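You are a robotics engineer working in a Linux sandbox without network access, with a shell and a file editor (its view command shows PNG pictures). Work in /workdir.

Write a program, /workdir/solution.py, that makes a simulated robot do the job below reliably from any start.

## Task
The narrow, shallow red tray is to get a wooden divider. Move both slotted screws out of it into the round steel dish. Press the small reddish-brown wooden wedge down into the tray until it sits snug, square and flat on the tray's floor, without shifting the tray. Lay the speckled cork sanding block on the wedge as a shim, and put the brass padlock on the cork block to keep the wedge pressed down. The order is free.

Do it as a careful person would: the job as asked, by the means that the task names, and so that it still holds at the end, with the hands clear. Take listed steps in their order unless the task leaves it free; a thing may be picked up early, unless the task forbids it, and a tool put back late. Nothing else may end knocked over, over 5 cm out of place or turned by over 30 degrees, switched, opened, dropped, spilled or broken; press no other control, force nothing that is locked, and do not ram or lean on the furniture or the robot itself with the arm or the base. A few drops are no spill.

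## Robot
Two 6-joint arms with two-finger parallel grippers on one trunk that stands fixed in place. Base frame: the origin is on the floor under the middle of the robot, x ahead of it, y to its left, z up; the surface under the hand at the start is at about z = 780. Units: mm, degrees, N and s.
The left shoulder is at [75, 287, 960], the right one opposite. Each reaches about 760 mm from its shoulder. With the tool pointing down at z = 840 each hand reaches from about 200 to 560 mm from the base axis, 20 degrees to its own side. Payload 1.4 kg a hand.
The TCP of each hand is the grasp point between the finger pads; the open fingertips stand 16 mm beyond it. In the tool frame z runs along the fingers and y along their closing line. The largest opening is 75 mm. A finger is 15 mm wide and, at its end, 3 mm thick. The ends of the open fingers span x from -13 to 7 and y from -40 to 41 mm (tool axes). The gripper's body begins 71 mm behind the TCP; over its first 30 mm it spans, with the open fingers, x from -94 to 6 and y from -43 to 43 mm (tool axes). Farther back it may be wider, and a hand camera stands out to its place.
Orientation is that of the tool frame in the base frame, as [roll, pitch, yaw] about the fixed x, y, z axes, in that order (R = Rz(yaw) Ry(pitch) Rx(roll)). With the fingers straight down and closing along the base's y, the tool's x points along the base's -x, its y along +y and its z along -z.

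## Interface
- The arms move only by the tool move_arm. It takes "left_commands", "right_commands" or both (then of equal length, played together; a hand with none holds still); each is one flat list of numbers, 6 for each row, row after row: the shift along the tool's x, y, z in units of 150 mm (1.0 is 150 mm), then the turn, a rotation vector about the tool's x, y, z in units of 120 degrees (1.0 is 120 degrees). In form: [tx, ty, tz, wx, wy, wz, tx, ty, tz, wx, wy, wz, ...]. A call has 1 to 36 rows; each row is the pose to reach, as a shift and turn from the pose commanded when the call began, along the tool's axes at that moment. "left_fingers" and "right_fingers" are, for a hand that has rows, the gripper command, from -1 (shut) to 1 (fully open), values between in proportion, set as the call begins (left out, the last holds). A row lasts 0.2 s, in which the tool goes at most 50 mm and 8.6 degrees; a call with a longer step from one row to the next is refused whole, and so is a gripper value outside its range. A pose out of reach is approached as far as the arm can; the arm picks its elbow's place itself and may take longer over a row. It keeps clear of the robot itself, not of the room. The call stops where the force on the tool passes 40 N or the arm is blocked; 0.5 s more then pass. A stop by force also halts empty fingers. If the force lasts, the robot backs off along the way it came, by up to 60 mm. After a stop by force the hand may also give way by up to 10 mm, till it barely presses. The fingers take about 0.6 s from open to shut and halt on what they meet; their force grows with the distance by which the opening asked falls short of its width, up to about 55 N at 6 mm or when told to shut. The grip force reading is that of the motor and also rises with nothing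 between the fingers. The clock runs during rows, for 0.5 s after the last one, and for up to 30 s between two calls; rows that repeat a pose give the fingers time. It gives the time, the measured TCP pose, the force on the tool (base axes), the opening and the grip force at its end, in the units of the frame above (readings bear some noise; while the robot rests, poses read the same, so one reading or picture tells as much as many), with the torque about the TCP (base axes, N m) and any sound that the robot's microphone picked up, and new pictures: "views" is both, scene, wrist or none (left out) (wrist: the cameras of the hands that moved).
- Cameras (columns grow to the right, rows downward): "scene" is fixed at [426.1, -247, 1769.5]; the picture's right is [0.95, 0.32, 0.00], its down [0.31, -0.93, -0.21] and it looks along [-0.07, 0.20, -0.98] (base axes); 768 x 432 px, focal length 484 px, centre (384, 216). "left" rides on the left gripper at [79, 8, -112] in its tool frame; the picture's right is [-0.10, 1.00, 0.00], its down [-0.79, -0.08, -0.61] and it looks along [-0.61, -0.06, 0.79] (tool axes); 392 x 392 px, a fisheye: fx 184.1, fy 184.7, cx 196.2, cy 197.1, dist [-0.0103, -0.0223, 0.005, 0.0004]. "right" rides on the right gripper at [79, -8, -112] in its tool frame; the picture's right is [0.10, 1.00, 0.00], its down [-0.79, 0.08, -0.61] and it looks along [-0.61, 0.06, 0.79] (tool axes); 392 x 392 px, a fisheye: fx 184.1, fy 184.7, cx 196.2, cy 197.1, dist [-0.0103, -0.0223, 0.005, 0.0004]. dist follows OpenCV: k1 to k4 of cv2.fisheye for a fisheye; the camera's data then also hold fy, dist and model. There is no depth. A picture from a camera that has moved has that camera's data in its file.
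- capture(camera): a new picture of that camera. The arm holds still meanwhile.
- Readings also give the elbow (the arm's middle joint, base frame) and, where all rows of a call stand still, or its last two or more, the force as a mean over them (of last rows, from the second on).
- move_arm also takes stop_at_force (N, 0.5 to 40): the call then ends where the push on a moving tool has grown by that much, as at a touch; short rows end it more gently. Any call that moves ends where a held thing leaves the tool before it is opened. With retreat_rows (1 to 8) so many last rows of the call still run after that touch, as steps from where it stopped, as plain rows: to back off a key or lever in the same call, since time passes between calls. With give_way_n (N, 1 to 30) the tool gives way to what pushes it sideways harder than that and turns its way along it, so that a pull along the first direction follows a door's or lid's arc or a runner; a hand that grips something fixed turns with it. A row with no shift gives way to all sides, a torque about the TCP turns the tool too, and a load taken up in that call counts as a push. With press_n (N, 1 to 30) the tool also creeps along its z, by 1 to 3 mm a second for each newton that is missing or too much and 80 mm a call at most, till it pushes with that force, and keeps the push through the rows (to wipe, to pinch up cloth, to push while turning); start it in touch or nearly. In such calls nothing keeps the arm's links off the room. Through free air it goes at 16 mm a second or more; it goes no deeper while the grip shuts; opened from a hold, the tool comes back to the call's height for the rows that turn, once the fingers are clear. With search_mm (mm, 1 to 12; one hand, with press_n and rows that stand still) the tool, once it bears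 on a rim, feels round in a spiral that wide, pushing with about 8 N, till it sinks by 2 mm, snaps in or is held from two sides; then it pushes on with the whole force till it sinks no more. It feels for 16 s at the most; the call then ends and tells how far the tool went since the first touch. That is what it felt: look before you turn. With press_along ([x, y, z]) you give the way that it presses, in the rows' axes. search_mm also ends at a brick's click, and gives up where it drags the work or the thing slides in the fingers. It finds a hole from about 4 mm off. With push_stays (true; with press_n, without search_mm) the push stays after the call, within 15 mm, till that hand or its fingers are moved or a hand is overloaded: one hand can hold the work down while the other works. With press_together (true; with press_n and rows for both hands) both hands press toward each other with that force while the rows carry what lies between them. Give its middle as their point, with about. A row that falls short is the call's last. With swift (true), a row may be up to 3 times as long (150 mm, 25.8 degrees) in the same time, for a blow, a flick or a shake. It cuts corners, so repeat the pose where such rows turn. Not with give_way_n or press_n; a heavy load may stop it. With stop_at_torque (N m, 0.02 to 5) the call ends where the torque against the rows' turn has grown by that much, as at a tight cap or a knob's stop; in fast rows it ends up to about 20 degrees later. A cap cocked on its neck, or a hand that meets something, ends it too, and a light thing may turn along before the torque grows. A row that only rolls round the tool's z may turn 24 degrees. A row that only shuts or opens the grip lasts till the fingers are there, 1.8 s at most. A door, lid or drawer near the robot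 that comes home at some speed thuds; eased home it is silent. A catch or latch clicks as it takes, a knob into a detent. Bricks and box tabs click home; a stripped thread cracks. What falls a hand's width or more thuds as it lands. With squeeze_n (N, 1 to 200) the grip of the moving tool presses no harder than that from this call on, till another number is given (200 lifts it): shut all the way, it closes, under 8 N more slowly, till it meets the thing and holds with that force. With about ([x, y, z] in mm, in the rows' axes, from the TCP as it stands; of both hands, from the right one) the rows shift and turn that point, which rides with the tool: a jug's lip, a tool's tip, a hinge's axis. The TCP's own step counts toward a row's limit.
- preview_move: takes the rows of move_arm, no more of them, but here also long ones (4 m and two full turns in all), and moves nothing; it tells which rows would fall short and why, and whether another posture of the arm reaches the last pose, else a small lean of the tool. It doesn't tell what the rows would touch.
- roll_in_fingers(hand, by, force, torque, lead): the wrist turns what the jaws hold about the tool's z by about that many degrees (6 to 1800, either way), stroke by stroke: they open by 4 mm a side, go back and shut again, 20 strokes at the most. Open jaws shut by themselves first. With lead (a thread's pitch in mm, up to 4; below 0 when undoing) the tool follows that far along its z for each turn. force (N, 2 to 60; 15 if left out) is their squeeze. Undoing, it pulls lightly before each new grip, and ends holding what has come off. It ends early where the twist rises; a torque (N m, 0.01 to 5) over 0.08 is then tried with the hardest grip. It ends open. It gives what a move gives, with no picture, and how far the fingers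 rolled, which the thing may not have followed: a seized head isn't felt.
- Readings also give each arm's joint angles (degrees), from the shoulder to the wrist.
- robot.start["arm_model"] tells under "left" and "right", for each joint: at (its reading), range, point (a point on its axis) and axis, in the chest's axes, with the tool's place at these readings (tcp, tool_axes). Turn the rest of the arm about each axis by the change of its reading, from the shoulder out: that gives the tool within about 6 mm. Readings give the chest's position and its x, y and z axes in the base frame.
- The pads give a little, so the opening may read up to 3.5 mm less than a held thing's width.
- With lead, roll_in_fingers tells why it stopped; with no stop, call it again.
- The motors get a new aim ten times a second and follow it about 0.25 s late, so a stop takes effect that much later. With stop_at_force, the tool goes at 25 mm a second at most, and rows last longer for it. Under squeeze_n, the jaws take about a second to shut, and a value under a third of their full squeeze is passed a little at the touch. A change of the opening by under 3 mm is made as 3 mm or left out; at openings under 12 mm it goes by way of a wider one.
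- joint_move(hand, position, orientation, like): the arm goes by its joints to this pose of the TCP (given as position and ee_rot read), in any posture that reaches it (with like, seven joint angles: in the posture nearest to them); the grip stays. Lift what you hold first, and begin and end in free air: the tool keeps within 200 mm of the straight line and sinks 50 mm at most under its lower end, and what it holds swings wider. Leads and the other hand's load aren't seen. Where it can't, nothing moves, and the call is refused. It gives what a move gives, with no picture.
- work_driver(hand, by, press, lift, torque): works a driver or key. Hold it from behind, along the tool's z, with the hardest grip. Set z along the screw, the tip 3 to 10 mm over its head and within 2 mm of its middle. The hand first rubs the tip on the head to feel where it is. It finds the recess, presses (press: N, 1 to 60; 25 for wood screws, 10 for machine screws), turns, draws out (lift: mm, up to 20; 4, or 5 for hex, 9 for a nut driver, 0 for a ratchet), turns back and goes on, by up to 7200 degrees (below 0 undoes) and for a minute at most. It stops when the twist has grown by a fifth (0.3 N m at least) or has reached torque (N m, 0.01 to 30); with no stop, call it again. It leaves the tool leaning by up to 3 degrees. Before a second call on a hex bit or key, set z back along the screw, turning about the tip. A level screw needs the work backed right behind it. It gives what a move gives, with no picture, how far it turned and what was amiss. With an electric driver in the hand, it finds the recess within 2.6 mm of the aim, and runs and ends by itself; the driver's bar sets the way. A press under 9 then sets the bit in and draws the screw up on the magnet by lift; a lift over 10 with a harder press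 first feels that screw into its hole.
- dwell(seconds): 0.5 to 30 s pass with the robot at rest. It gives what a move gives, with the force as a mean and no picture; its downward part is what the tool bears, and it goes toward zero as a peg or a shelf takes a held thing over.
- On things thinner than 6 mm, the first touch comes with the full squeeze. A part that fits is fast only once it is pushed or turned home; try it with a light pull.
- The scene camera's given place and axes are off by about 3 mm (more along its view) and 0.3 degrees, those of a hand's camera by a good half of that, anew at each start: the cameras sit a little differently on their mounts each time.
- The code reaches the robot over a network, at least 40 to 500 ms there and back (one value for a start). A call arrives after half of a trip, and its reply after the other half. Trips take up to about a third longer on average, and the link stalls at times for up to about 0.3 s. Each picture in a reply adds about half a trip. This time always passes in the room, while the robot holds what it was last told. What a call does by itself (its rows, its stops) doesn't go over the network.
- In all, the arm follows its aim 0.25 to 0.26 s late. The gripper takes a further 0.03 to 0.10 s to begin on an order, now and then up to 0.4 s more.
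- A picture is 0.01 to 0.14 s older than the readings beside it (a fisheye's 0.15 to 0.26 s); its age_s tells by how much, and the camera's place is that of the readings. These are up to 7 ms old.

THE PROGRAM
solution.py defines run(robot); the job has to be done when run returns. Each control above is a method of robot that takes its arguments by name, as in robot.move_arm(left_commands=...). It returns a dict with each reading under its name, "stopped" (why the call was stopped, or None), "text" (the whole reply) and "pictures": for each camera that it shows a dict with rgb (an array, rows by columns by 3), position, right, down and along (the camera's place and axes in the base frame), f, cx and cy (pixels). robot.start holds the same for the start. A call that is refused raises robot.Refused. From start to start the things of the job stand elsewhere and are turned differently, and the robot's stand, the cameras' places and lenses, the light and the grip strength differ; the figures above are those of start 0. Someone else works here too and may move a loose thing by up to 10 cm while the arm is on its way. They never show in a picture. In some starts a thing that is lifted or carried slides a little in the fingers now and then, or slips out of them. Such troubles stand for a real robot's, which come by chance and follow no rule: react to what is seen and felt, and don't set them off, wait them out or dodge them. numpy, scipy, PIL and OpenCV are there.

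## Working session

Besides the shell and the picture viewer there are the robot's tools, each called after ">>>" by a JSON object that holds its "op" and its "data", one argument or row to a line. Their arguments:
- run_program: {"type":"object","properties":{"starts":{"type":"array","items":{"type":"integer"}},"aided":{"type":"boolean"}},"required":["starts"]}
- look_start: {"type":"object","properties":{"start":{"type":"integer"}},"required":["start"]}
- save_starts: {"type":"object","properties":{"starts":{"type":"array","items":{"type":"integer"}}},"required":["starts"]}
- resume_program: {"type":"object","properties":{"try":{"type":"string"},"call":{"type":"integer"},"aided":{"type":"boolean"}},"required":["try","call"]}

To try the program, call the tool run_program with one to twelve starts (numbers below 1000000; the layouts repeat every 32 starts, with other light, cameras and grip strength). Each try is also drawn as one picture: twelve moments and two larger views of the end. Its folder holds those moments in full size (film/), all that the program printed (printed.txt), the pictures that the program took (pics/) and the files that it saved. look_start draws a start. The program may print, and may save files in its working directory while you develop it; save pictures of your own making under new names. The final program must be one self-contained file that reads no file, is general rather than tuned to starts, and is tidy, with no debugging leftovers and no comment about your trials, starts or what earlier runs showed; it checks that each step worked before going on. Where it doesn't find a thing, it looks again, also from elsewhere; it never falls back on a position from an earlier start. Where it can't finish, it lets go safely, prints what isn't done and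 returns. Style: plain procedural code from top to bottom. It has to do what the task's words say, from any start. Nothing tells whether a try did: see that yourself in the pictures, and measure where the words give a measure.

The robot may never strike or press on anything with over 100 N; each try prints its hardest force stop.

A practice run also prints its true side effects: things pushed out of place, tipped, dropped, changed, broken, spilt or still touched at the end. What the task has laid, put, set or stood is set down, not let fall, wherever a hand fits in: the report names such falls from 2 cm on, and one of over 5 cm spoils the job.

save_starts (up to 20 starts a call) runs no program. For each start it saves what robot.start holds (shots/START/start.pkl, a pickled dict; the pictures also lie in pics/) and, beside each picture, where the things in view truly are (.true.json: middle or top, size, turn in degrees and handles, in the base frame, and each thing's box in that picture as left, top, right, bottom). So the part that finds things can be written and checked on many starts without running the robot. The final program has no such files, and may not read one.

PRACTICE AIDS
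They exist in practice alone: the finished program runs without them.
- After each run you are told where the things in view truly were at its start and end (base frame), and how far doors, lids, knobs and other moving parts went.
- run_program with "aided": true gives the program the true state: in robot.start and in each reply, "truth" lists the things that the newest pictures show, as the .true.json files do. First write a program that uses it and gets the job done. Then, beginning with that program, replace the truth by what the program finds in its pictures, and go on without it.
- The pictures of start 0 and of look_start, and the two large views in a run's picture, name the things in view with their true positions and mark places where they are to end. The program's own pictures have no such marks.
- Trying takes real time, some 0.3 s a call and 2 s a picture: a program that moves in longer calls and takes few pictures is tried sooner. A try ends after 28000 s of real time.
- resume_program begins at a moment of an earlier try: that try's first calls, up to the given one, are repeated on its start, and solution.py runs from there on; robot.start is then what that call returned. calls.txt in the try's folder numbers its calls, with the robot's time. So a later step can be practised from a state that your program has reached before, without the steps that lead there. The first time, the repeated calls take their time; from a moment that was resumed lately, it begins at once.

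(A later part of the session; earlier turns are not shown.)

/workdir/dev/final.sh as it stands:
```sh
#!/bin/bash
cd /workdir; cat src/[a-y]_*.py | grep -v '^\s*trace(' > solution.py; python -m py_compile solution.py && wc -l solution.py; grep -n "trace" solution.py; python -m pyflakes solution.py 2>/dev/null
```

```bash
cd /workdir; dev/final.sh; sed -n 1,560p solution.py
```

```text
1795 solution.py
"""Empties the red tray of its screws, presses the wedge into it, and stacks the cork block and the padlock on that.

The arms' readings are off by millimetres and degrees, so every move ends with a picture. Shapes of the things are
fitted to its edges, which corrects a map of the things and of the arms' errors.
"""
import itertools

import cv2
import numpy as np
from scipy.spatial.transform import Rotation

# Units are mm and degrees. A pose is a 4 x 4 matrix in the base frame.
BENCH = 780.0
UP = np.array([0.0, 0.0, 1.0])


# ---------------------------------------------------------------- geometry

def turn(vector):
    return cv2.Rodrigues(np.radians(np.asarray(vector, float)))[0]


def turn_of(matrix):
    return Rotation.from_matrix(matrix).as_rotvec(degrees=True)


def pose(position=(0, 0, 0), yaw=0.0, axes=None):
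    result = np.eye(4)
    result[:3, :3] = turn(UP * yaw) if axes is None else axes
    result[:3, 3] = position
    return result


def yaw_of(frame):
    return np.degrees(np.arctan2(frame[1, 0] - frame[0, 1], frame[0, 0] + frame[1, 1]))


def wrap(angle, period=360.0):
    return (angle + period / 2) % period - period / 2


def carry(frame, points):
    return np.asarray(points, float) @ frame[:3, :3].T + frame[:3, 3]


def nudged(frame, change):
    """The pose shifted by change[:3] and turned about its own origin by change[3:]."""
    return pose(frame[:3, 3] + change[:3], axes=turn(change[3:]) @ frame[:3, :3])


def lifted(frame, height):
    return pose(frame[:3, 3] + UP * height, axes=frame[:3, :3])


def tilt_of(frame):
    return np.degrees(np.arccos(np.clip(frame[2, 2], -1, 1)))


def apart(frame, other):
    """The level distance between two poses."""
    return np.linalg.norm(frame[:2, 3] - other[:2, 3])


def change_between(old, new):
    return np.r_[new[:3, 3] - old[:3, 3], turn_of(new[:3, :3] @ old[:3, :3].T)]


def unit(vectors):
    return vectors / np.maximum(np.linalg.norm(vectors, axis=-1, keepdims=True), 1e-9)


# ---------------------------------------------------------------- shapes of the things

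def rectangle(length, width, x=0.0, y=0.0):
    return np.array([[-1, -1], [1, -1], [1, 1], [-1, 1]]) * [length / 2, width / 2] + [x, y]


def circle(radius, count=24):
    angles = np.arange(count) * 2 * np.pi / count
    return radius * np.c_[np.cos(angles), np.sin(angles)]


def level(outline, z):
    return np.c_[outline, np.full(len(outline), float(z))]


def solid(outline, low, high):
    """A convex prism as the half spaces normal . point <= offset."""
    along = unit(np.roll(outline, -1, 0) - outline)
    sides = np.c_[along[:, 1], -along[:, 0], np.zeros(len(outline))]
    return np.vstack([sides, UP, -UP]), np.r_[(sides[:, :2] * outline).sum(1), high, -low]


def edge_pieces(start, end, face, other_face, crease, step, trim=1.0):
    """An edge cut in pieces: middle, half length, both faces' normals, and whether it shows inside the outline."""
    length = np.linalg.norm(end - start)
    count = max(1, int(round((length - 2 * trim) / step)))
    half = (end - start) / length * (length - 2 * trim) / count / 2
    first = start + (end - start) / length * trim
    return [np.r_[first + half * (2 * i + 1), half, face, other_face, crease] for i in range(count)]


def prism(outline, height, step, rounding=0.0, creases=False, blur=0.7):
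    """A shape with upright sides. Blur is by how many pixels a piece of its edges may be misjudged."""
    sides, trim = solid(outline, 0, 0)[0][:-2], 1 + rounding
    top, foot = level(outline, height / 2), level(outline, -height / 2)
    edges = []
    for i in range(len(outline)):
        j = (i + 1) % len(outline)
        edges += edge_pieces(top[i], top[j], sides[i], UP, creases, step, trim)
        edges += edge_pieces(foot[i], foot[j], sides[i], -UP, creases, step, trim)
        edges += edge_pieces(foot[j], top[j], sides[i], sides[j], creases, step, trim)
    return {"outline": outline, "height": height, "edges": np.array(edges), "corners": np.vstack([top, foot]),
            "solids": [solid(outline, -height / 2, height / 2)], "rounding": rounding, "blur": blur}


def skin_of(profile):
    """Points all over a round thing, whose profile gives radius and z, and the normals there."""
    points, normals = [], []
    for start, end in zip(profile, profile[1:]):
        along = unit(end - start)
        for radius, z in np.linspace(start, end, int(np.linalg.norm(end - start) / 0.3) + 2):
            ring = circle(1, int(radius * 21) + 3)
            points.append(level(radius * ring, z))
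            normals.append(level(-along[1] * ring, along[0]))
    return np.vstack(points), np.vstack(normals)


def make_shapes():
    tray = prism(rectangle(130, 70), 12, 8, rounding=1.0)
    tray["solids"] = [solid(rectangle(130, 70), -6, -2)]
    for wall in (rectangle(130, 3, 0, 33.5), rectangle(130, 3, 0, -33.5),
                 rectangle(3, 70, 63.5, 0), rectangle(3, 70, -63.5, 0)):
        tray["solids"].append(solid(wall, -6, 6))

    dish = prism(circle(55), 20, 14)
    rim = dish["edges"][dish["edges"][:, 11] > 0.5]
    rim[:, 6:9], rim[:, 9:12] = UP + 0.01 * rim[:, 6:9], 0.01 * rim[:, 6:9] - UP
    dish.update(edges=rim, corners=level(circle(55), 10))

    wedge = prism(np.array([[-29, -22.5], [21, -11.5], [29, 17.5], [-17, 22.5]]), 18, 6, creases=True)

    cork = prism(rectangle(110, 62), 30, 11, rounding=4.0, blur=1.3)

    padlock = prism(rectangle(40, 35), 15, 6, rounding=2.5, blur=0.9)
    bow = np.radians(np.arange(0, 181, 30))
    padlock["shackle"] = level(np.vstack([[[12, 21], [12, 26], [-12, 21], [-12, 26]],
                                          np.c_[12 * np.cos(bow), 30 + 12 * np.sin(bow)]]), 0)
    padlock["beside shackle"] = padlock["shackle"] * [1.75, 1.75, 1] - [0, 20, 0]
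    padlock["solids"].append(solid(rectangle(32, 28, 0, 31), -4, 4))

    screw = prism(circle(5, 6), 13, 6)
    screw["skin"], screw["normals"] = skin_of(np.array([[0, 6.5], [5, 6.5], [2, 3], [2, -6.5], [0, -6.5]]))
    return {"tray": tray, "dish": dish, "wedge": wedge, "cork": cork, "padlock": padlock, "screw": screw}


SHAPES = make_shapes()


# ---------------------------------------------------------------- pictures

FINE = (3, 2, 2, 1.5, 1.5)
COARSE = (12, 9, 7, 5, 5, 4) + FINE


def project(view, points):
    """Pixels of points given in the base frame."""
    frame = view["pose"]
    x, y, z = np.moveaxis((np.asarray(points, float) - frame[:3, 3]) @ frame[:3, :3], -1, 0)
    if view["dist"] is None:
        scale = 1 / np.maximum(z, 1e-3)
    else:
        radius = np.hypot(x, y) + 1e-9
        angle = np.arctan2(radius, z)
        scale = angle * np.polyval(np.r_[view["dist"][::-1], 1], np.minimum(angle, 1.6) ** 2) / radius
    return np.stack([x * scale, y * scale], -1) * view["focal"] + view["centre"]


def rays(view, pixels):
    """Directions in the base frame along which pixels look."""
    flat = (np.asarray(pixels, float) - view["centre"]) / view["focal"]
    if view["dist"] is None:
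        local = np.concatenate([flat, np.ones(flat.shape[:-1] + (1,))], -1)
    else:
        radius = np.linalg.norm(flat, axis=-1, keepdims=True)
        angle = radius
        for _ in range(6):
            angle = radius / np.polyval(np.r_[view["dist"][::-1], 1], np.minimum(angle, 1.6) ** 2)
        local = np.concatenate([unit(flat) * np.sin(angle), np.cos(angle)], -1)
    return unit(local @ view["pose"][:3, :3].T)


def on_plane(view, pixels, z):
    origin, ways = view["pose"][:3, 3], rays(view, pixels)
    return origin + ways * ((z - origin[2]) / np.minimum(ways[..., 2:], -1e-3))


def sample(image, pixels):
    flat = np.clip(pixels, -10, 5000).astype(np.float32).reshape(-1, pixels.shape[-2], 2)
    values = cv2.remap(image, flat, None, cv2.INTER_LINEAR)
    return values.reshape(pixels.shape[:-1] + image.shape[2:])


def ramp(values, zero, one):
    return np.clip((values - zero) / (one - zero), 0, 1)


def bench_grid(step, z=BENCH):
    x, y = np.meshgrid(np.arange(150, 800, step), np.arange(-560, 560, step))
    return np.stack([x, y, np.full(x.shape, z)], -1).astype(float)


def speckle_of(rgb):
    """How much the brightness varies in all directions at once. Wood grain and edges vary in one only."""
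    down, right = np.gradient(cv2.GaussianBlur(np.log(rgb.mean(-1) + 20), (0, 0), 0.7))
    limit = np.minimum(1, 0.05 / (np.hypot(down, right) + 1e-6)) ** 2
    a, b, c = [cv2.GaussianBlur(part * limit, (0, 0), 1.6) for part in (right * right, right * down, down * down)]
    return np.sqrt(np.maximum((a + c) / 2 - np.hypot((a - c) / 2, b), 0))


def oddness_of(rgb):
    """How much a pixel differs from its surroundings, in tint above all."""
    smooth = cv2.GaussianBlur(rgb, (0, 0), 0.6)
    change = np.log(smooth + 15) - np.log(cv2.medianBlur(smooth.astype(np.uint8), 17) + 15.0)
    light = change.mean(-1)
    return np.linalg.norm(change - light[..., None], axis=-1) + 0.4 * abs(light)


def lens_of(picture, frame=None):
    if frame is None:
        frame = pose(picture["position"], axes=np.array([picture[k] for k in ("right", "down", "along")]).T)
    return {"pose": frame, "dist": None if picture.get("dist") is None else np.asarray(picture["dist"], float),
            "focal": np.array([picture["f"], picture.get("fy", picture["f"])], float),
            "centre": np.array([picture["cx"], picture["cy"]], float) - 0.5}


def make_view(picture, frame=None, covered=None):
    """A picture with its colours taken relative to the bench's wood, and a map of likeness for each material."""
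    view = lens_of(picture, frame)
    rgb = view["rgb"] = np.asarray(picture["rgb"], np.float32)
    rows, columns = np.indices(rgb.shape[:2])
    free = np.ones(rgb.shape[:2], bool)
    if view["dist"] is not None:
        free = np.hypot(columns - view["centre"][0], rows - view["centre"][1]) < min(rgb.shape[:2]) / 2 - 5
    if covered is not None:
        free &= ~covered
    view["free"] = free.astype(np.float32)

    smooth = cv2.GaussianBlur(rgb, (0, 0), 0.8)
    logs = np.log(smooth + 8)
    red, yellow = logs[..., 0] - logs[..., 1], logs[..., 1] - logs[..., 2]
    spots = on_plane(view, np.stack([columns, rows], -1), BENCH)
    wood = free & (abs(spots[..., 0] - 550) < 350) & (abs(spots[..., 1]) < 500)
    wood &= (red > 0.06) & (red < 0.32) & (yellow > 0.1) & (yellow < 0.42) & (smooth[..., 0] > 50)
    bench = np.median(smooth[wood], 0) if wood.sum() > 200 else np.array([170.0, 140.0, 108.0])

    light = logs.mean(-1) - np.log(bench + 8).mean()
    red, yellow = red - np.log((bench[0] + 8) / (bench[1] + 8)), yellow - np.log((bench[1] + 8) / (bench[2] + 8))
    rose, rich = red - 0.6 * yellow, yellow + 0.6 * red
    plain = (wood & (abs(rose) < 0.035) & (abs(rich) < 0.1)).astype(np.float32)
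    share = cv2.blur(plain, (81, 81)) + 0.05
    rose, rich = [(tint - cv2.blur(tint * plain, (81, 81)) / share).astype(np.float32) for tint in (rose, rich)]
    speckle = speckle_of(rgb)
    speckle = ramp(speckle - 1.3 * np.median(speckle[plain > 0] if plain.any() else 0.006), 0.005, 0.012)
    lit = ramp(light, -1.4, -0.9)
    steel = ramp(rich, -0.12, -0.24) * ramp(abs(rose), 0.2, 0.1) * ramp(rich, -0.65, -0.5)
    blue = smooth / bench @ [-0.45, -0.55, 1] / ((smooth / bench).mean(-1) + 0.05)
    paint = ramp(rose, 0.3, 0.55) * ramp(light, -2, -1.6)
    view["like"] = {
        "tray": paint,
        "dish": steel * lit,
        "wedge": ramp(rose, 0.02, 0.05) * ramp(rose, 0.4, 0.25) * ramp(rich, -0.14, -0.06) * lit,
        "cork": np.maximum(ramp(rich, 0.04, 0.12), speckle * ramp(rich, -0.1, -0.03)) * ramp(rose, 0.3, 0.2) * lit,
        "padlock": np.maximum(ramp(rose, -0.035, -0.075) * ramp(rich, -0.3, -0.2) * lit,
                              np.maximum(ramp(smooth[..., :2].min(-1), 225, 245), ramp(light, 0.45, 0.6))),
        "shackle": steel,
        "screw": ((ramp(blue, 0, 0.4) + ramp(oddness_of(rgb), 0.06, 0.35)) * (0.5 - 0.2 * paint)).astype(np.float32),
        "bench": plain}
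    mix = np.array([[1 / 3, 1 / 3, 1 / 3], [4, -6.4, 2.4], [1.2, 0.8, -2]])
    view["colour"] = (cv2.GaussianBlur(rgb, (0, 0), 0.6) / bench @ mix.T).astype(np.float32)
    return view


def hidden(points, eye, name, things):
    """Which of the points have another thing between them and the eye."""
    blocked = np.zeros(len(points), bool)
    for other, frame in things.items():
        if other == name:
            continue
        inverse = np.linalg.inv(frame)
        start = carry(inverse, eye)
        ways = carry(inverse, points) - start
        for normals, offsets in SHAPES[other]["solids"]:
            slope, room = ways @ normals.T, offsets + 1.0 - normals @ start
            at = room / np.where(abs(slope) < 1e-9, 1e-9, slope)
            enter = np.where(slope < 0, at, 0).max(1)
            leave = np.where(slope >= 0, at, 1).min(1)
            blocked |= (enter < leave) & (enter < 0.99)
    return blocked


def seen_edges(view, name, frame, things):
    """The pieces of a thing's edges that the view shows: places, pixels, half lengths, outward normals,
    and which of them are on its outline."""
    shape, eye = SHAPES[name], view["pose"][:3, 3]
    edges = shape["edges"]
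    towards = carry(np.linalg.inv(frame), eye) - edges[:, :3]
    faces = edges[:, 6:9] + edges[:, 9:12]
    first, second = (towards * edges[:, 6:9]).sum(1) > 0, (towards * edges[:, 9:12]).sum(1) > 0
    outward = unit(np.cross(edges[:, 3:6], towards))
    outward *= np.where((outward * faces).sum(1) < 0, -1, 1)[:, None]
    middles = edges[:, :3] + shape["rounding"] * (outward - faces)
    points = carry(frame, middles)
    pixels = project(view, points)
    half = project(view, carry(frame, middles + edges[:, 3:6])) - pixels
    normal = unit(half[:, ::-1] * [1, -1])
    normal *= np.where(((project(view, carry(frame, middles + outward)) - pixels) * normal).sum(1) < 0, -1, 1)[:, None]
    keep = ((first ^ second) | (first & second & (edges[:, 12] > 0))) & (np.linalg.norm(half, axis=1) > 0.15)
    keep[keep] = ~hidden(points[keep], eye, name, things)
    return points[keep], pixels[keep], half[keep], normal[keep], (first ^ second)[keep]


def profiles(view, image, pixels, half, normal, offsets):
    """The image's values across each piece of edge, and where the view is free there."""
    along = np.array([-0.8, -0.4, 0, 0.4, 0.8])
    spots = (pixels[:, None, None] + half[:, None, None] * along[:, None, None]
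             + normal[:, None, None] * offsets[:, None])
    return sample(image, spots).mean(1), sample(view["free"], spots).min(1) > 0.99


def region_offsets(view, name, pixels, half, normal, reach):
    """How far along its normal the thing's material ends at each piece, with a weight."""
    offsets = np.arange(-reach - 4, reach + 4.1)
    like, free = profiles(view, view["like"][name], pixels, half, normal, offsets)
    sums, seen = np.cumsum(like, 1), np.cumsum(free, 1)
    step = (2 * sums[:, 4:-4] - sums[:, :-8] - sums[:, 8:]) / 4 * (seen[:, 8:] - seen[:, :-8] == 8)
    best = (step * np.exp(-0.5 * (offsets[4:-4] / reach) ** 2)).argmax(1)
    return offsets[4:-4][best] + 0.5, ramp(step[np.arange(len(best)), best], 0.15, 0.6), free.mean(1) > 0.5


def edge_offsets(view, pixels, half, normal, reach):
    """How far along its normal the colour steps at each piece, with a weight that is zero where no edge is seen."""
    offsets = np.arange(-reach - 1.25, reach + 1.3, 0.25)
    colour, free = profiles(view, view["colour"], pixels, half, normal, offsets)
    offsets, strength, free = offsets[3:-3], np.linalg.norm(colour[:, 6:] - colour[:, :-6], axis=-1), free.all(1)
    peak = np.zeros(strength.shape, bool)
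    peak[:, 1:-1] = (strength[:, 1:-1] >= strength[:, :-2]) & (strength[:, 1:-1] > strength[:, 2:])
    merit = peak * np.sqrt(strength) * np.exp(-0.5 * (offsets / reach) ** 2)
    best, rows = np.clip(merit.argmax(1), 1, len(offsets) - 2), np.arange(len(pixels))
    before, top, after = strength[rows, best - 1], strength[rows, best], strength[rows, best + 1]
    fine = np.clip(0.5 * (before - after) / np.minimum(before - 2 * top + after, -1e-6), -1, 1)
    return offsets[best] + 0.25 * fine, ramp(top, 0.04, 0.2) * (merit.max(1) > 0) * free, free


def pixel_slopes(view, points, normal):
    """Pixels that a point moves along its normal for each mm along x, y and z."""
    moved = project(view, points[:, None] + 0.1 * np.eye(3)) - project(view, points)[:, None]
    return (moved * normal[:, None]).sum(-1) / 0.1


def fit(view, things, names, doubt, pivot=None, held=None, shifts=None, reaches=FINE):
    """Moves the camera about pivot, and the named things, until their edges lie on the picture's.

    Doubt is the covariance of these changes, six for the camera and six for each thing. The held thing moves with
    the camera. Shifts are pixels by which things are already known to be off. Gives the new view and things, the
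    changes with the doubt that remains, and for each thing the share of its visible edges that were met and how
    many these are.
    """
    firmness = np.linalg.inv(doubt + 1e-6 * np.eye(len(doubt)))
    anchor = pose(view["pose"][:3, 3] if pivot is None else pivot)
    change = np.zeros(len(doubt))
    now, placed, met = dict(view), dict(things), {name: (0.0, 0) for name in names}
    targets = {n: project(view, carry(things[n], SHAPES[n]["corners"].mean(0))) + s for n, s in (shifts or {}).items()}
    for reach in [None] * 2 * bool(targets) + list(reaches):
        known, pull = firmness.copy(), -firmness @ change
        for index, name in enumerate(names):
            if reach is None:
                if name not in targets:
                    continue
                points, normal = carry(placed[name], [SHAPES[name]["corners"].mean(0)] * 2), np.eye(2)
                miss, weight = targets[name] - project(now, points[0]), np.full(2, 0.3)
            else:
                points, pixels, half, normal, outline = seen_edges(now, name, placed[name], placed)
                if not len(points):
                    continue
                if reach > 4:
                    miss, weight, free = region_offsets(now, name, pixels, half, normal, reach)
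                    weight = weight * outline / 2 ** 2
                else:
                    miss, weight, free = edge_offsets(now, pixels, half, normal, reach)
                    blur = SHAPES[name]["blur"]
                    met[name] = (((abs(miss) < 0.3 + blur) * np.sqrt(weight)).sum() / max(free.sum(), 1), free.sum())
                    weight = weight / blur ** 2
                weight = weight * np.minimum(np.linalg.norm(half, axis=1) / 2, 1) / (1 + (miss / (0.5 * reach)) ** 2) ** 2
            slope = pixel_slopes(now, points, normal)
            rows = np.zeros((len(points), len(change)))
            rows[:, 6 * index + 6:6 * index + 12] = np.c_[slope, np.radians(np.cross(points - placed[name][:3, 3], slope))]
            if name != held:
                rows[:, :6] = -np.c_[slope, np.radians(np.cross(points - anchor[:3, 3] - change[:3], slope))]
            known += (rows.T * weight) @ rows
            pull += (rows.T * weight) @ miss
        change += np.linalg.solve(known, pull)
        motion = nudged(anchor, change[:6]) @ np.linalg.inv(anchor)
        now["pose"] = motion @ view["pose"]
        for index, name in enumerate(names):
            placed[name] = nudged(things[name], change[6 * index + 6:6 * index + 12])
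            if name == held:
                placed[name] = motion @ placed[name]
    return {"view": now, "things": placed, "change": change, "doubt": np.linalg.inv(known), "met": met}


def spread(*deviations):
    return np.diag(np.concatenate(deviations) ** 2.0)


def likeness(view, name, frame, things, shifts):
    """How well the thing fits the picture, from 0 to about 1, at each of these shifts in pixels."""
    _, pixels, _, normal, outline = seen_edges(view, name, frame, things)
    if outline.sum() < 4:
        return np.zeros(len(shifts))

    def mean_at(image, spots, least):
        spots = spots + shifts[:, None]
        free = sample(view["free"], spots)
        return (sample(image, spots) * free).sum(1) / np.maximum(free.sum(1), least * spots.shape[1])

    shape = SHAPES[name]
    top = level(shape["outline"][::max(1, len(shape["outline"]) // 8)], shape["height"] / 2)
    face = carry(frame, np.vstack([top * [k, k, 1] for k in (0.25, 0.6)] + [(top + np.roll(top, 1, 0)) * [0.35, 0.35, 0.5]]))
    face = face[~hidden(face, view["pose"][:3, 3], name, things)]
    like, margin, edge_share = view["like"][name], *((2.0, 0.25) if name == "cork" else (1.0, 0.4))
    within = mean_at(like, np.vstack([(pixels - 1.5 * margin * normal)[outline], project(view, face)]), 0.5)
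    around = mean_at(like, (pixels + 2.5 * margin * normal)[outline], 0.5)
    spots = pixels + shifts[:, None]
    step = np.linalg.norm(sample(view["colour"], spots + normal) - sample(view["colour"], spots - normal), axis=-1)
    free = sample(view["free"], spots)
    edges = (ramp(step, 0.04, 0.25) * free).sum(1) / np.maximum(free.sum(1), 0.5 * len(pixels))
    score = (1 - edge_share) * (within - around) + edge_share * edges
    if name == "padlock":
        bow, beside = [mean_at(view["like"]["shackle"], project(view, carry(frame, shape[part])), 0.5)
                       for part in ("shackle", "beside shackle")]
        score = 0.75 * score + 0.25 * np.maximum(bow - 0.8 * beside, 0)
    return score


def pixel_grid(reach, step=1.0):
    line = np.arange(-round(reach / step), round(reach / step) + 1) * step
    return np.stack(np.meshgrid(line, line), -1).reshape(-1, 2)


def best_shift(view, name, frame, things, reach):
    shifts = pixel_grid(reach, max(1.0, reach / 12))
    scores = likeness(view, name, frame, things, shifts)
    shifts = shifts[scores.argmax()] + pixel_grid(2, 0.5)
    scores = likeness(view, name, frame, things, shifts)
    return scores.max(), shifts[scores.argmax()]


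def blobs(view, name, z, near, radius, count):
    """Places on the plane z, within the arms' reach, where a patch of the thing's colour and size stands out."""
    grid = bench_grid(3, z)
    pixels = project(view, grid)
    like = sample(view["like"][name] * view["free"], pixels)
    size = max(3.0, np.sqrt(cv2.contourArea(SHAPES[name]["outline"].astype(np.float32))) / 3)
    score = cv2.GaussianBlur(like, (0, 0), 0.3 * size) - cv2.GaussianBlur(like, (0, 0), 0.8 * size)
    score[np.hypot(grid[..., 0] - 75, abs(grid[..., 1]) - 287) > 700] = 0
    if near is not None:
        score[np.linalg.norm(grid[..., :2] - near[:2], axis=-1) > radius] = 0
    peaks = (score == cv2.dilate(score, np.ones((int(size) | 1, int(size) | 1)))) & (score > 0.08)
    return grid[peaks][np.argsort(-score[peaks])[:count]]


FLAT = np.array([1, 1, 0, 0, 0, 1.0])
YAW_RANGE = {"tray": 180, "dish": 1, "wedge": 360, "cork": 180, "padlock": 360}


def refine(view, name, frame, things, deviations, reaches):
    """Fits one thing alone. Gives its likeness and its pose."""
    frame = fit(view, {**things, name: frame}, [name], spread(np.zeros(6), deviations), reaches=reaches)["things"][name]
    return likeness(view, name, frame, things, np.zeros((1, 2)))[0], frame


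def search(view, name, things, near=None, radius=0.0, floor=BENCH):
    """Likely poses for a thing that lies flat on the plane floor, each with its likeness."""
    z = floor + SHAPES[name]["height"] / 2
    found = []
    for spot in blobs(view, name, z, near, radius, 6):
        middle = project(view, spot)
        scale = view["focal"][0] / np.linalg.norm(spot - view["pose"][:3, 3])
        reach = scale * (9 if name in ("wedge", "padlock") else 18)
        shifts = pixel_grid(reach, max(1.0, reach / 6))
        trials = []
        for yaw in range(0, YAW_RANGE[name], 10):
            scores = likeness(view, name, pose(spot, yaw), things, shifts)
            trials.append((scores.max(), pose(on_plane(view, middle + shifts[scores.argmax()], z), yaw)))
        for score, frame in sorted(trials, key=lambda trial: -trial[0])[:5]:
            if score > 0.2:
                found.append(refine(view, name, frame, things, 10 * FLAT, (5, 5) + FINE))
    for score, frame in sorted(found, key=lambda trial: -trial[0])[:3]:
        for _ in range(2):
            found.append(refine(view, name, frame, things, 15 * FLAT, (18, 15) + COARSE))
            frame = found[-1][1]
    return found


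def screw_poses(spot, floor):
    """The ways in which a screw may rest on the plane floor: head up, head down, or lying."""
    standing = [pose([*spot[:2], floor + 6.5], axes=turn([tilt, 0, 0])) for tilt in (0, 180)]
    return standing + [pose([*spot[:2], floor + 3.4], axes=turn(UP * axis) @ turn([0, 77, 0])) for axis in range(0, 360, 15)]


def screw_image(view, frame, cell):
    """How a screw stands out in the view, drawn in cells of so many pixels. Its head is a mirror that hardly shows
    where it reflects the ground."""
    way = unit(frame[:3, 3] - view["pose"][:3, 3])
    front = SHAPES["screw"]["normals"] @ frame[:3, :3].T @ way < 0
    points, kind = carry(frame, SHAPES["screw"]["skin"][front]), SHAPES["screw"]["normals"][front, 2]
    normals = SHAPES["screw"]["normals"][front] @ frame[:3, :3].T
    shine = 0.05 + 0.95 * ramp(way[2] - 2 * (normals @ way) * normals[:, 2], -0.6, 0)
    shine = np.where(abs(kind) < 0.01, 1, np.maximum(shine, 0.2 * (kind > 0.99)))
    order = np.argsort(-points @ way)
    cells = ((project(view, points[order]) - project(view, frame[:3, 3])) / cell + 30).round().astype(int).clip(0, 60)
    image = np.zeros((61, 61), np.float32)
    image[cells[:, 1], cells[:, 0]] = shine[order]
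    return cv2.GaussianBlur(image, (0, 0), 1 / cell)


def screw_scores(view, frame, shifts):
    """How well a screw fits the picture, from 0 to 1, at each of these level shifts of its pose."""
    middle, slack = project(view, frame[:3, 3]), int(abs(shifts).max() / 0.3) + 2
    cell = 0.4 * view["focal"][0] / np.linalg.norm(frame[:3, 3] - view["pose"][:3, 3])
    spots = middle + cell * pixel_grid(30 + slack).reshape(61 + 2 * slack, -1, 2)
    patch, image = sample(view["like"]["screw"] * view["free"], spots), screw_image(view, frame, cell)
    contrast = cv2.matchTemplate(patch, image - image.mean(), cv2.TM_CCORR) / image.var() / image.size
    scores = cv2.matchTemplate(patch, image, cv2.TM_CCOEFF_NORMED) * ramp(contrast, 0.15, 0.45)
    return sample(scores, (project(view, frame[:3, 3] + shifts) - middle) / cell + slack)


def match_screw(views, frames, reach):
    """Which of these poses of a screw, shifted by up to reach, fits all the views best, and how well."""
    shifts = level(pixel_grid(reach, 0.4), 0)
    scores = np.array([np.mean([screw_scores(view, frame, shifts) for view in views], 0) for frame in frames])
    index, shift = np.unravel_index(scores.argmax(), scores.shape)
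    return scores.max(), pose(shifts[shift]) @ frames[index]


# ---------------------------------------------------------------- the arms

SHOULDER_OUT, UPPER_ARM, FOREARM, WRIST_LINK = 20.0, 264.0, 252.2, 73.7
WRIST_TO_TCP = np.array([44.0, 0.0, 166.5])
LOWEST, HIGHEST = np.array([[-140, -80, 15, -74, -85, -116], [165, 110, 155, 101, 85, 116]])
BACKLASH = 0.16
STIFFNESS = np.radians([80, 80, 80, 10, 10, 10])  # N m for each degree by which a joint trails its aim


def joints_for(arm, frames):
    """Joint angles for tool poses (azimuth, shoulder, elbow, pitch, swing, roll)."""
    frames = np.asarray(frames).reshape(-1, 4, 4)
    wrist = frames[:, :3, 3] - frames[:, :3, :3] @ WRIST_TO_TCP - arm["base"]
    azimuth = np.arctan2(wrist[:, 1], wrist[:, 0])
```

```bash
cd /workdir; sed -n 560,960p solution.py
```

```text
    azimuth = np.arctan2(wrist[:, 1], wrist[:, 0])
    local = Rotation.from_rotvec(-azimuth[:, None] * UP) * Rotation.from_matrix(frames[:, :3, :3])
    pitch, swing, roll = local.as_euler("YXZ").T
    pitch = pitch % (2 * np.pi)
    out = np.hypot(wrist[:, 0], wrist[:, 1]) - SHOULDER_OUT - WRIST_LINK * np.sin(pitch)
    rise = wrist[:, 2] - WRIST_LINK * np.cos(pitch)
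    span = np.hypot(out, rise)
    elbow = np.arccos(np.clip((span ** 2 - UPPER_ARM ** 2 - FOREARM ** 2) / (2 * UPPER_ARM * FOREARM), -1, 1))
    shoulder = np.arctan2(out, rise) - np.arctan2(FOREARM * np.sin(elbow), UPPER_ARM + FOREARM * np.cos(elbow))
    return np.degrees(np.c_[azimuth, shoulder, elbow, pitch - shoulder - elbow, swing, roll])


def spare_of(joints):
    """How far joint angles keep from the arm's limits, roughly in mm at the tool."""
    return (np.minimum(joints - LOWEST, HIGHEST - joints) * [3, 3, 0.8, 3, 3, 2]).min(-1)


def within_limits(joints):
    """The nearest joint angles that the arm can hold. With its elbow straight it would settle slowly, or jam."""
    bend = np.maximum(LOWEST[2] - joints[:, 2], 0)
    return np.clip(joints + np.outer(bend, [0, -0.49, 1, -0.51, 0, 0]), LOWEST, HIGHEST)


def links_at(arm, joints):
    """The tool's pose at these joint angles, each joint's axis, and a point on it."""
    axes, point, spins, points = np.eye(3), arm["base"], [], []
    links = ([SHOULDER_OUT, 0, 0], UP * UPPER_ARM, UP * FOREARM, UP * WRIST_LINK, np.zeros(3), WRIST_TO_TCP)
    for angle, index, link in zip(joints, (2, 1, 1, 1, 0, 2), links):
        spins.append(axes[:, index])
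        points.append(point)
        axes = axes @ turn(np.eye(3)[index] * angle)
        point = point + axes @ link
    return pose(point, axes=axes), np.array(spins), np.array(points)


def tool_at(arm, joints):
    return links_at(arm, joints)[0]


def slopes_at(arm, joints):
    """How the tool shifts and turns for a degree of each joint."""
    tool, spins, points = links_at(arm, joints)
    return np.c_[np.radians(np.cross(spins, tool[:3, 3] - points)), spins].T


def tool_pose(position, heading, lean):
    """Fingers down, the camera behind them as seen along heading, and the tips leaning that way by lean."""
    return pose(position, axes=turn(UP * heading) @ turn([0, 180 - lean, 0]))


def play_at(joints):
    """How far each joint trails its aim. The shoulder's friction grows with its load."""
    return np.array([0.15 + BACKLASH, 0.45 + 0.5 * np.sin(np.radians(max(joints[1], 0))), 0.3, 0.22, 0.28, 0.27])


def note_readings(arm, reply, turned_at=None):
    """Takes the joints from a reply. The first joint's link trails its motor by the backlash."""
    hand = arm["hand"]
    axes = Rotation.from_euler("xyz", reply[hand + "_ee_rot"], degrees=True).as_matrix()
    joints = joints_for(arm, pose(reply[hand + "_position"], axes=axes))[0]
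    link = arm.get("joints", joints)[0] if turned_at is None else turned_at
    joints[0] = np.clip(link, joints[0] - BACKLASH, joints[0] + BACKLASH)
    arm.update(joints=joints, gap=reply[hand + "_finger_gap"],
               force=np.array(reply.get(hand + "_mean force", reply[hand + "_wrist_force"])))


def new_arm(start, hand):
    base = np.array(start["arm_model"][hand]["point"][0]) * [1, 1, 0] + start["chest position"]
    arm = {"hand": hand, "base": base, "lag": np.zeros(6), "held": None}
    note_readings(arm, start)
    return arm


def send(robot, arm, aims, hold=2, fingers=None, **options):
    """Plays joint aims as rows, and keeps track of how far each joint's aim is ahead of it."""
    hand = arm["hand"]
    path = [arm["joints"] + arm["lag"]]
    for aim in aims:
        step = change_between(tool_at(arm, path[-1]), tool_at(arm, aim))
        bend = abs(aim - path[-1])[2] / (4 if arm["held"] else 8)
        parts = int(max(np.linalg.norm(step[:3]) / 40, np.linalg.norm(step[3:]) / 7, bend)) + 1
        path += list(np.linspace(path[-1], aim, parts + 1)[1:])
    path += [path[-1]] * hold
    if fingers is not None:
        options[hand + "_fingers"] = float(np.clip(fingers / 37.5 - 1, -1, 1))
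    done, reply = 0, {"stopped": None}
    while done < len(path) - 1 and not reply["stopped"]:
        origin, rows = np.linalg.inv(tool_at(arm, path[done])), []
        for aim in path[done + 1:done + 33]:
            local = origin @ tool_at(arm, aim)
            rows += [*(local[:3, 3] / 150), *(turn_of(local[:3, :3]) / 120)]
        done += len(rows) // 6
        reply = robot.move_arm(**{hand + "_commands": [float(value) for value in rows]},
                               **{**options, "views": options.get("views", "none") if done == len(path) - 1 else "none"})
    far = [aim[0] for aim in path[1:] if abs(aim[0] - path[-1][0]) > 1]
    note_readings(arm, reply, far[-1] if far and not reply["stopped"] else None)
    arm["lag"] = np.zeros(6) if reply["stopped"] else path[-1] - arm["joints"]
    return reply


def follow(robot, arm, frames, touching=False, **options):
    """Takes the tool's reading through these poses, aiming each joint ahead by what its friction holds back."""
    path = within_limits(joints_for(arm, frames))
    now, way, aims = arm["joints"], np.zeros(6), []
    for joints in path:
        moving = abs(joints - now) > 0.06
        way, now = np.where(moving, np.sign(joints - now), way), np.where(moving, joints, now)
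        aims.append(now + way * play_at(joints))
    before = arm["joints"]
    reply = send(robot, arm, aims, hold=2 if min(before[2], path[:, 2].min()) > 25 else 6, **options)
    if not (reply["stopped"] or touching):
        # What the joints that slid trail beyond their friction is a drift of the aim, mostly a shift.
        slid = (way != 0) & ((abs(arm["joints"] - before) > 0.2) | (np.ptp(path, axis=0) > 1))
        to_joints = np.linalg.inv(slopes_at(arm, arm["joints"]))
        drift = to_joints @ np.diag([1.2, 1.2, 1.2, 0.1, 0.1, 0.1]) ** 2 @ to_joints.T
        play = way * play_at(arm["joints"])
        noise = drift[np.ix_(slid, slid)] + 0.2 ** 2 * np.eye(slid.sum())
        arm["lag"] -= drift[:, slid] @ np.linalg.solve(noise, (arm["lag"] - play)[slid])
        arm["lag"][slid] = np.clip(arm["lag"], play - 0.6, play + 0.6)[slid]
    return reply


def give_of(arm):
    """How far each joint's aim has to be ahead for a newton of push straight down, and the mm that the tool would
    sink by that in free air. Merely aiming the tool lower would let the soft wrist skid."""
    sinking = -slopes_at(arm, arm["joints"])[2]
    give = np.degrees(sinking) / 1000 / STIFFNESS
    return give, sinking @ give


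# ---------------------------------------------------------------- the hands' cameras

# Sections of a finger in the tool frame: z, x of its back edge, thickness.
FINGER = np.array([[16, -4.5, 3.2], [14, -5.6, 4.0], [10, -9.5, 4.5], [6, -12.7, 5.3], [2.5, -16.2, 5.9],
                   [-2.5, -19.5, 6.8], [-7, -22.1, 7.5], [-11, -24.7, 8.7], [-15, -26.9, 10.2], [-19.5, -29.9, 12.2],
                   [-24, -33.1, 14.0], [-28, -35.4, 15.8], [-36, -40, 19.1], [-44, -44.6, 22.5], [-56, -52, 26],
                   [-71, -60, 27]])
FINGER_FRONT = 5.0


def finger_corners(gap, side):
    """For each section of one finger its corners: inner back, inner front, outer front, outer back."""
    z, back, thick = FINGER.T
    front, inner = np.full(len(z), FINGER_FRONT), np.full(len(z), gap / 2)
    return np.stack([np.c_[x, side * y, z] for x, y in
                     ((back, inner), (front, inner), (front, inner + thick), (back, inner + 0.3 * thick))], 1)


def open_fingers():
    edges = []
    for side in (1, -1):
        corners = finger_corners(75, side)
        for line in (corners[:12, 0], corners[:14, 2]):
            for start, end in zip(line, line[1:]):
                edges += edge_pieces(start, end, [1, 0, 0], [-1, 0, 0], False, 100, 0)
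    return {"edges": np.array(edges), "corners": np.zeros((1, 3)), "solids": [], "rounding": 0.0, "blur": 0.5}


SHAPES["fingers"] = open_fingers()


def camera_mount(picture, tool):
    """Where the camera sits on the tool, from the outline of the open fingers in its picture."""
    view, doubt = make_view(picture), spread([2, 2, 2, 0.2, 0.2, 0.2], np.zeros(6))
    fits = [fit({**view, "pose": pose(shift) @ view["pose"]}, {"fingers": tool}, ["fingers"], doubt, reaches=(4,) + FINE)
            for shift in itertools.product((0, -2.5, 2.5), repeat=3)]
    best = max(result["met"]["fingers"][0] for result in fits)
    good = [result["view"]["pose"] for result in fits if result["met"]["fingers"][0] > best - 0.05]
    return np.linalg.inv(tool) @ nudged(view["pose"], np.median([change_between(view["pose"], frame) for frame in good], 0))


def hand_view(picture, tool, mount, gap):
    """The view of a hand's camera, with the hand's own parts masked."""
    lens = lens_of(picture, mount)
    covered = np.zeros(np.shape(picture["rgb"])[:2], np.uint8)
    for side in (1, -1):
        pixels = project(lens, finger_corners(gap, side))
        for near, far in zip(pixels, pixels[1:]):
            cv2.fillConvexPoly(covered, cv2.convexHull(np.vstack([near, far]).round().astype(np.int32)), 1)
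    covered[int(project(lens, [-5, 0, -58])[1]):] = 1
    return make_view(picture, tool @ mount, cv2.dilate(covered, np.ones((3, 3))) > 0)


# ---------------------------------------------------------------- the map

# The map holds the things' poses, the scene camera's pose and each arm's error, with one covariance for them all.
# An arm's error is made of offsets of its joints, a shift in the tool frame, a shift and a turn of its base,
# and a remainder that wanders as the arm changes its posture.
THINGS = ("tray", "dish", "cork", "wedge", "padlock")
ARM_DOUBT = np.array([0.1, 0.5, 0.5, 2.5, 1.2, 0.85, 1, 1, 4.6, 9.5, 2, 2, 0.5, 0.5, 0.5, 1, 1, 1, 0.3, 0.3, 0.3])
WANDER = np.repeat([1.0, 0.37], 3)
SLOTS = dict(zip(("scene", "left", "right") + THINGS, np.split(np.arange(78), [6, 27, 48, 54, 60, 66, 72])))
SLIDING = spread([0.7, 0.1, 0.7, 0.15, 0.8, 0.15])  # how a held thing may move in the tool frame between two looks
ROUGH = np.array([12, 12, 0, 0, 0, 10.0])
TRAY_FLOOR = DISH_FLOOR = BENCH + 4
RESTS_ON = {"screw": "tray", "wedge": "tray", "cork": "wedge", "padlock": "cork"}
GOES_TO = {**RESTS_ON, "screw": "dish"}
RESTS_AT = {"cork": TRAY_FLOOR + 18, "padlock": TRAY_FLOOR + 48}


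def new_world(robot):
    start = robot.start
    world = {"robot": robot, "arms": {}, "things": {}, "scene": lens_of(start["pictures"]["scene"])["pose"],
             "other screws": [], "screw views": [], "in dish": [], "trail": [], "mistakes": [], "failed grips": [],
             "pressed": False, "doubt": spread([3, 3, 5, 0.3, 0.3, 0.3], ARM_DOUBT, ARM_DOUBT, np.zeros(30))}
    for hand in ("left", "right"):
        arm = world["arms"][hand] = new_arm(start, hand)
        mount = camera_mount(start["pictures"][hand], tool_at(arm, arm["joints"]))
        arm.update(mount=mount, error=np.zeros(21), seen_at=arm["joints"])
    return world


def big_things(world):
    return {name: world["things"][name] for name in THINGS if name in world["things"]}


def error_slopes(arm, joints):
    """How each part of an arm's error moves its tool."""
    tool, zero, one = tool_at(arm, joints), np.zeros((3, 3)), np.eye(3)
    lever = np.radians(np.cross(one, tool[:3, 3] - arm["base"])).T
    return np.hstack([slopes_at(arm, joints), np.block([[tool[:3, :3], one, lever], [zero, zero, one]]), np.eye(6)])


def true_tool(arm, joints=None):
    """Where the tool truly is, now or at these readings of the joints."""
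    joints = arm["joints"] if joints is None else joints
    return nudged(tool_at(arm, joints), error_slopes(arm, joints) @ arm["error"])


def reading_for(arm, frame):
    """What the arm has to read for its tool to be truly at this pose."""
    reading = frame
    for _ in range(3):
        error = error_slopes(arm, joints_for(arm, reading)[0]) @ arm["error"]
        reading = pose(frame[:3, 3] - error[:3], axes=turn(-error[3:]) @ frame[:3, :3])
    return reading


def enter(world, name, frame, deviations=ROUGH):
    """Puts a thing on the map, forgetting where it was."""
    world["things"][name] = frame
    if name in SLOTS:
        slot = SLOTS[name]
        world["doubt"][slot] = world["doubt"][:, slot] = 0
        world["doubt"][slot, slot] = np.square(deviations)


def is_within(frame, other, name, margin=0.0):
    """Whether the pose is over the outline of the named thing, which lies at other."""
    spot = carry(np.linalg.inv(other), frame[:3, 3])
    return cv2.pointPolygonTest(SHAPES[name]["outline"].astype(np.float32), spot[:2].tolist(), True) > -margin


def expected_shift(world, view, camera, pivot, name):
    """The covariance, in pixels, of where a thing shows in the view."""
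    points = np.tile(world["things"][name][:3, 3], (2, 1))
    slope = pixel_slopes(view, points, np.eye(2))
    rows = -np.c_[slope, np.radians(np.cross(points - pivot, slope))] @ camera
    rows[:, SLOTS[name][:3]] += slope
    return rows @ world["doubt"] @ rows.T + 2.0 ** 2 * np.eye(2)


def is_in_view(view, name, things):
    """Whether enough of a thing would show, near and steeply enough, to tell where it is."""
    way = view["pose"][:3, 3] - things[name][:3, 3]
    distance = np.linalg.norm(way)
    if view["dist"] is not None and (distance > 400 or way[2] < 0.2 * distance):
        return False
    pixels = seen_edges(view, name, things[name], things)[1]
    return len(pixels) >= 8 and sample(view["free"], pixels).sum() >= 7


def observe(world, view, camera, pivot, held=None):
    """Corrects the map by a view. Camera tells how the map's unknowns move that view about pivot, and held names a
    thing that moves with it. Gives the corrected view, with the poses of the things that it confirms."""
    things, shifts, moved = big_things(world), {}, set()
    for name, frame in things.items():
        if not is_in_view(view, name, things):
            continue
        doubt = 16 * np.eye(2) if name == held else expected_shift(world, view, camera, pivot, name)
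        score, shift = best_shift(view, name, frame, things, min(30, 3.5 * np.sqrt(np.linalg.eigvalsh(doubt)[1])))
        if score > 0.42:
            shifts[name] = shift

    def fit_all(loose):
        """Fits the things in view, supposing that the loose ones may have been moved, the tray with its wedge."""
        doubt = world["doubt"].copy()
        for name in loose:
            rows = np.eye(78)[SLOTS[name]]
            if name == "tray" and "wedge" in things and held != "wedge" and is_within(things["wedge"], things[name], name):
                rows += np.eye(78)[SLOTS["wedge"]]
            doubt += rows.T @ spread(np.full(6, 4) if name == held else 4 * FLAT) @ rows
        rows = np.vstack([camera] + [np.eye(78)[SLOTS[name]] for name in shifts])
        prior = rows @ doubt @ rows.T + spread(*[[0.2, 0.2, 0.15, 0.07, 0.07, 0.15]] * (len(shifts) + 1))
        return doubt, rows, prior, fit(view, things, list(shifts), prior, pivot, held, shifts, COARSE)

    tried = set()
    while shifts:
        names = list(shifts)
        doubt, rows, prior, result = fit_all(moved)
        met = {name: share for name, (share, _) in result["met"].items()}
        surprise = result["change"] * np.linalg.solve(prior, result["change"])
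        worst = min(names, key=met.get)
        poor = [name for name in names if met[name] < 0.85 and name not in tried | moved]
        if poor:
            worst = min(poor, key=met.get)
            tried.add(worst)
            if fit_all(moved | {worst})[3]["met"][worst][0] > max(met[worst] + 0.13, 0.5):
                moved.add(worst)
        elif met[worst] <= 0.5:
            del shifts[worst]
            moved.discard(worst)
        elif surprise.sum() > 50 and not moved >= set(names):
            moved.add(max(set(names) - moved, key=lambda name: surprise.reshape(-1, 6)[names.index(name) + 1].sum()))
        else:
            break
    else:
        return {**view, "seen": {}}

    world["doubt"] = doubt
    gain = world["doubt"] @ rows.T @ np.linalg.inv(prior)
    world["doubt"] -= gain @ (prior - result["doubt"]) @ gain.T
    world["doubt"] = (world["doubt"] + world["doubt"].T) / 2
    change = gain @ result["change"]
    world["scene"] = nudged(world["scene"], change[SLOTS["scene"]])
    for hand, arm in world["arms"].items():
        arm["error"] = arm["error"] + change[SLOTS[hand]]
    for name in things:
        world["things"][name] = nudged(world["things"][name], change[SLOTS[name]])
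        world["doubt"][SLOTS[name], SLOTS[name]] += (0.2 * FLAT) ** 2 * (name in names)
    return {**result["view"], "seen": {name: result["things"][name] for name in names}}


def look_from_above(world, picture=None):
    picture = picture or world["robot"].capture(camera="scene")["pictures"]["scene"]
    view = make_view(picture, world["scene"])
    return {**observe(world, view, np.eye(78)[SLOTS["scene"]], world["scene"][:3, 3]), "picture": picture, "arm": None}


def notice_slide(world, arm, view):
    """Looks whether the held thing has slid far along the pads, or turned between them."""
    name, tool = arm["held"], true_tool(arm)
    frame, things = tool @ arm["in_hand"], big_things(world)
    score = refine(view, name, frame, things, np.ones(6), FINE)[0]
    if score < 0.75:
        starts = [nudged(frame, np.r_[-drop * UP, angle * tool[:3, 1]])
                  for drop in range(0, int(SHAPES[name]["height"]) - 10, 7) for angle in (0, -12, 12, -24, 24)]
        trials = [refine(view, name, start, things, np.full(6, 3), COARSE) for start in starts]
        best, slid = max(trials, key=lambda trial: trial[0])
        if best > max(score + 0.15, 0.7):
            arm.update(in_hand=np.linalg.inv(tool) @ slid, slack=spread(np.full(6, 2)))


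def look(world, arm, picture=None):
    """Corrects the map, and the pose of what the hand holds, by a picture of that hand's camera."""
    hand = arm["hand"]
    picture = picture or world["robot"].capture(camera=hand)["pictures"][hand]
    travelled = np.linalg.norm((arm["joints"] - arm["seen_at"]) * [1, 1, 0.7, 0.5, 0.7, 0.5])
    world["doubt"][SLOTS[hand][-6:], SLOTS[hand][-6:]] += WANDER ** 2 * (travelled / 50 + 0.1)
    arm["seen_at"] = arm["joints"]
    camera = np.zeros((6, 78))
    camera[:, SLOTS[hand]] = error_slopes(arm, arm["joints"])
    tool = true_tool(arm)
    held, axes = arm["held"], np.kron(np.eye(2), tool[:3, :3])
    view = hand_view(picture, tool, arm["mount"], arm["gap"])
    if held in ("wedge", "cork"):
        notice_slide(world, arm, view)
    if held in THINGS:
        enter(world, held, tool @ arm["in_hand"])
        world["doubt"][np.ix_(SLOTS[held], SLOTS[held])] = axes @ (arm["slack"] + SLIDING) @ axes.T
    view = observe(world, view, camera, tool[:3, 3], held)
    if held in view["seen"]:
        arm["in_hand"] = arm["mount"] @ np.linalg.inv(view["pose"]) @ view["seen"][held]
        arm["slack"] = axes.T @ world["doubt"][np.ix_(SLOTS[held], SLOTS[held])] @ axes
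    world["things"].pop(held, None)
    return {**view, "picture": picture, "arm": arm}


def look_again(world, view):
    """Reads a view's picture anew, for things that have been put on the map since."""
    if view["arm"] is None:
        view.update(look_from_above(world, view["picture"]))
    else:
        view.update(look(world, view["arm"], view["picture"]))


# ---------------------------------------------------------------- choosing arms and grips

# Ways to grip: the point between the pads and the hand's heading in the thing's frame, the width there, and a cost.
GRIPS = {"wedge": [((1, 2.5), 75, 45.5, 0), ((2, 1.5), 3, 37, 4)],
         "cork": [((0, 0), 0, 62, 0), ((-18, 0), 0, 62, 5), ((18, 0), 0, 62, 5)],
         "padlock": [((0, 2), 90, 40, 0)]}
TIP_HEIGHT = {"screw": 6.5, "wedge": 9, "cork": 10, "padlock": 4.5}
SQUEEZE = {"screw": 12, "wedge": 30, "cork": 25, "padlock": 35}
LEANS = (-20, -10, 0, 10, 18, 24, 30, 35, 39, 43)
HEADINGS = range(-180, 180, 15)


def box_points(xs, ys, zs):
    return np.stack(np.meshgrid(xs, ys, zs), -1).reshape(-1, 3).astype(float)
```

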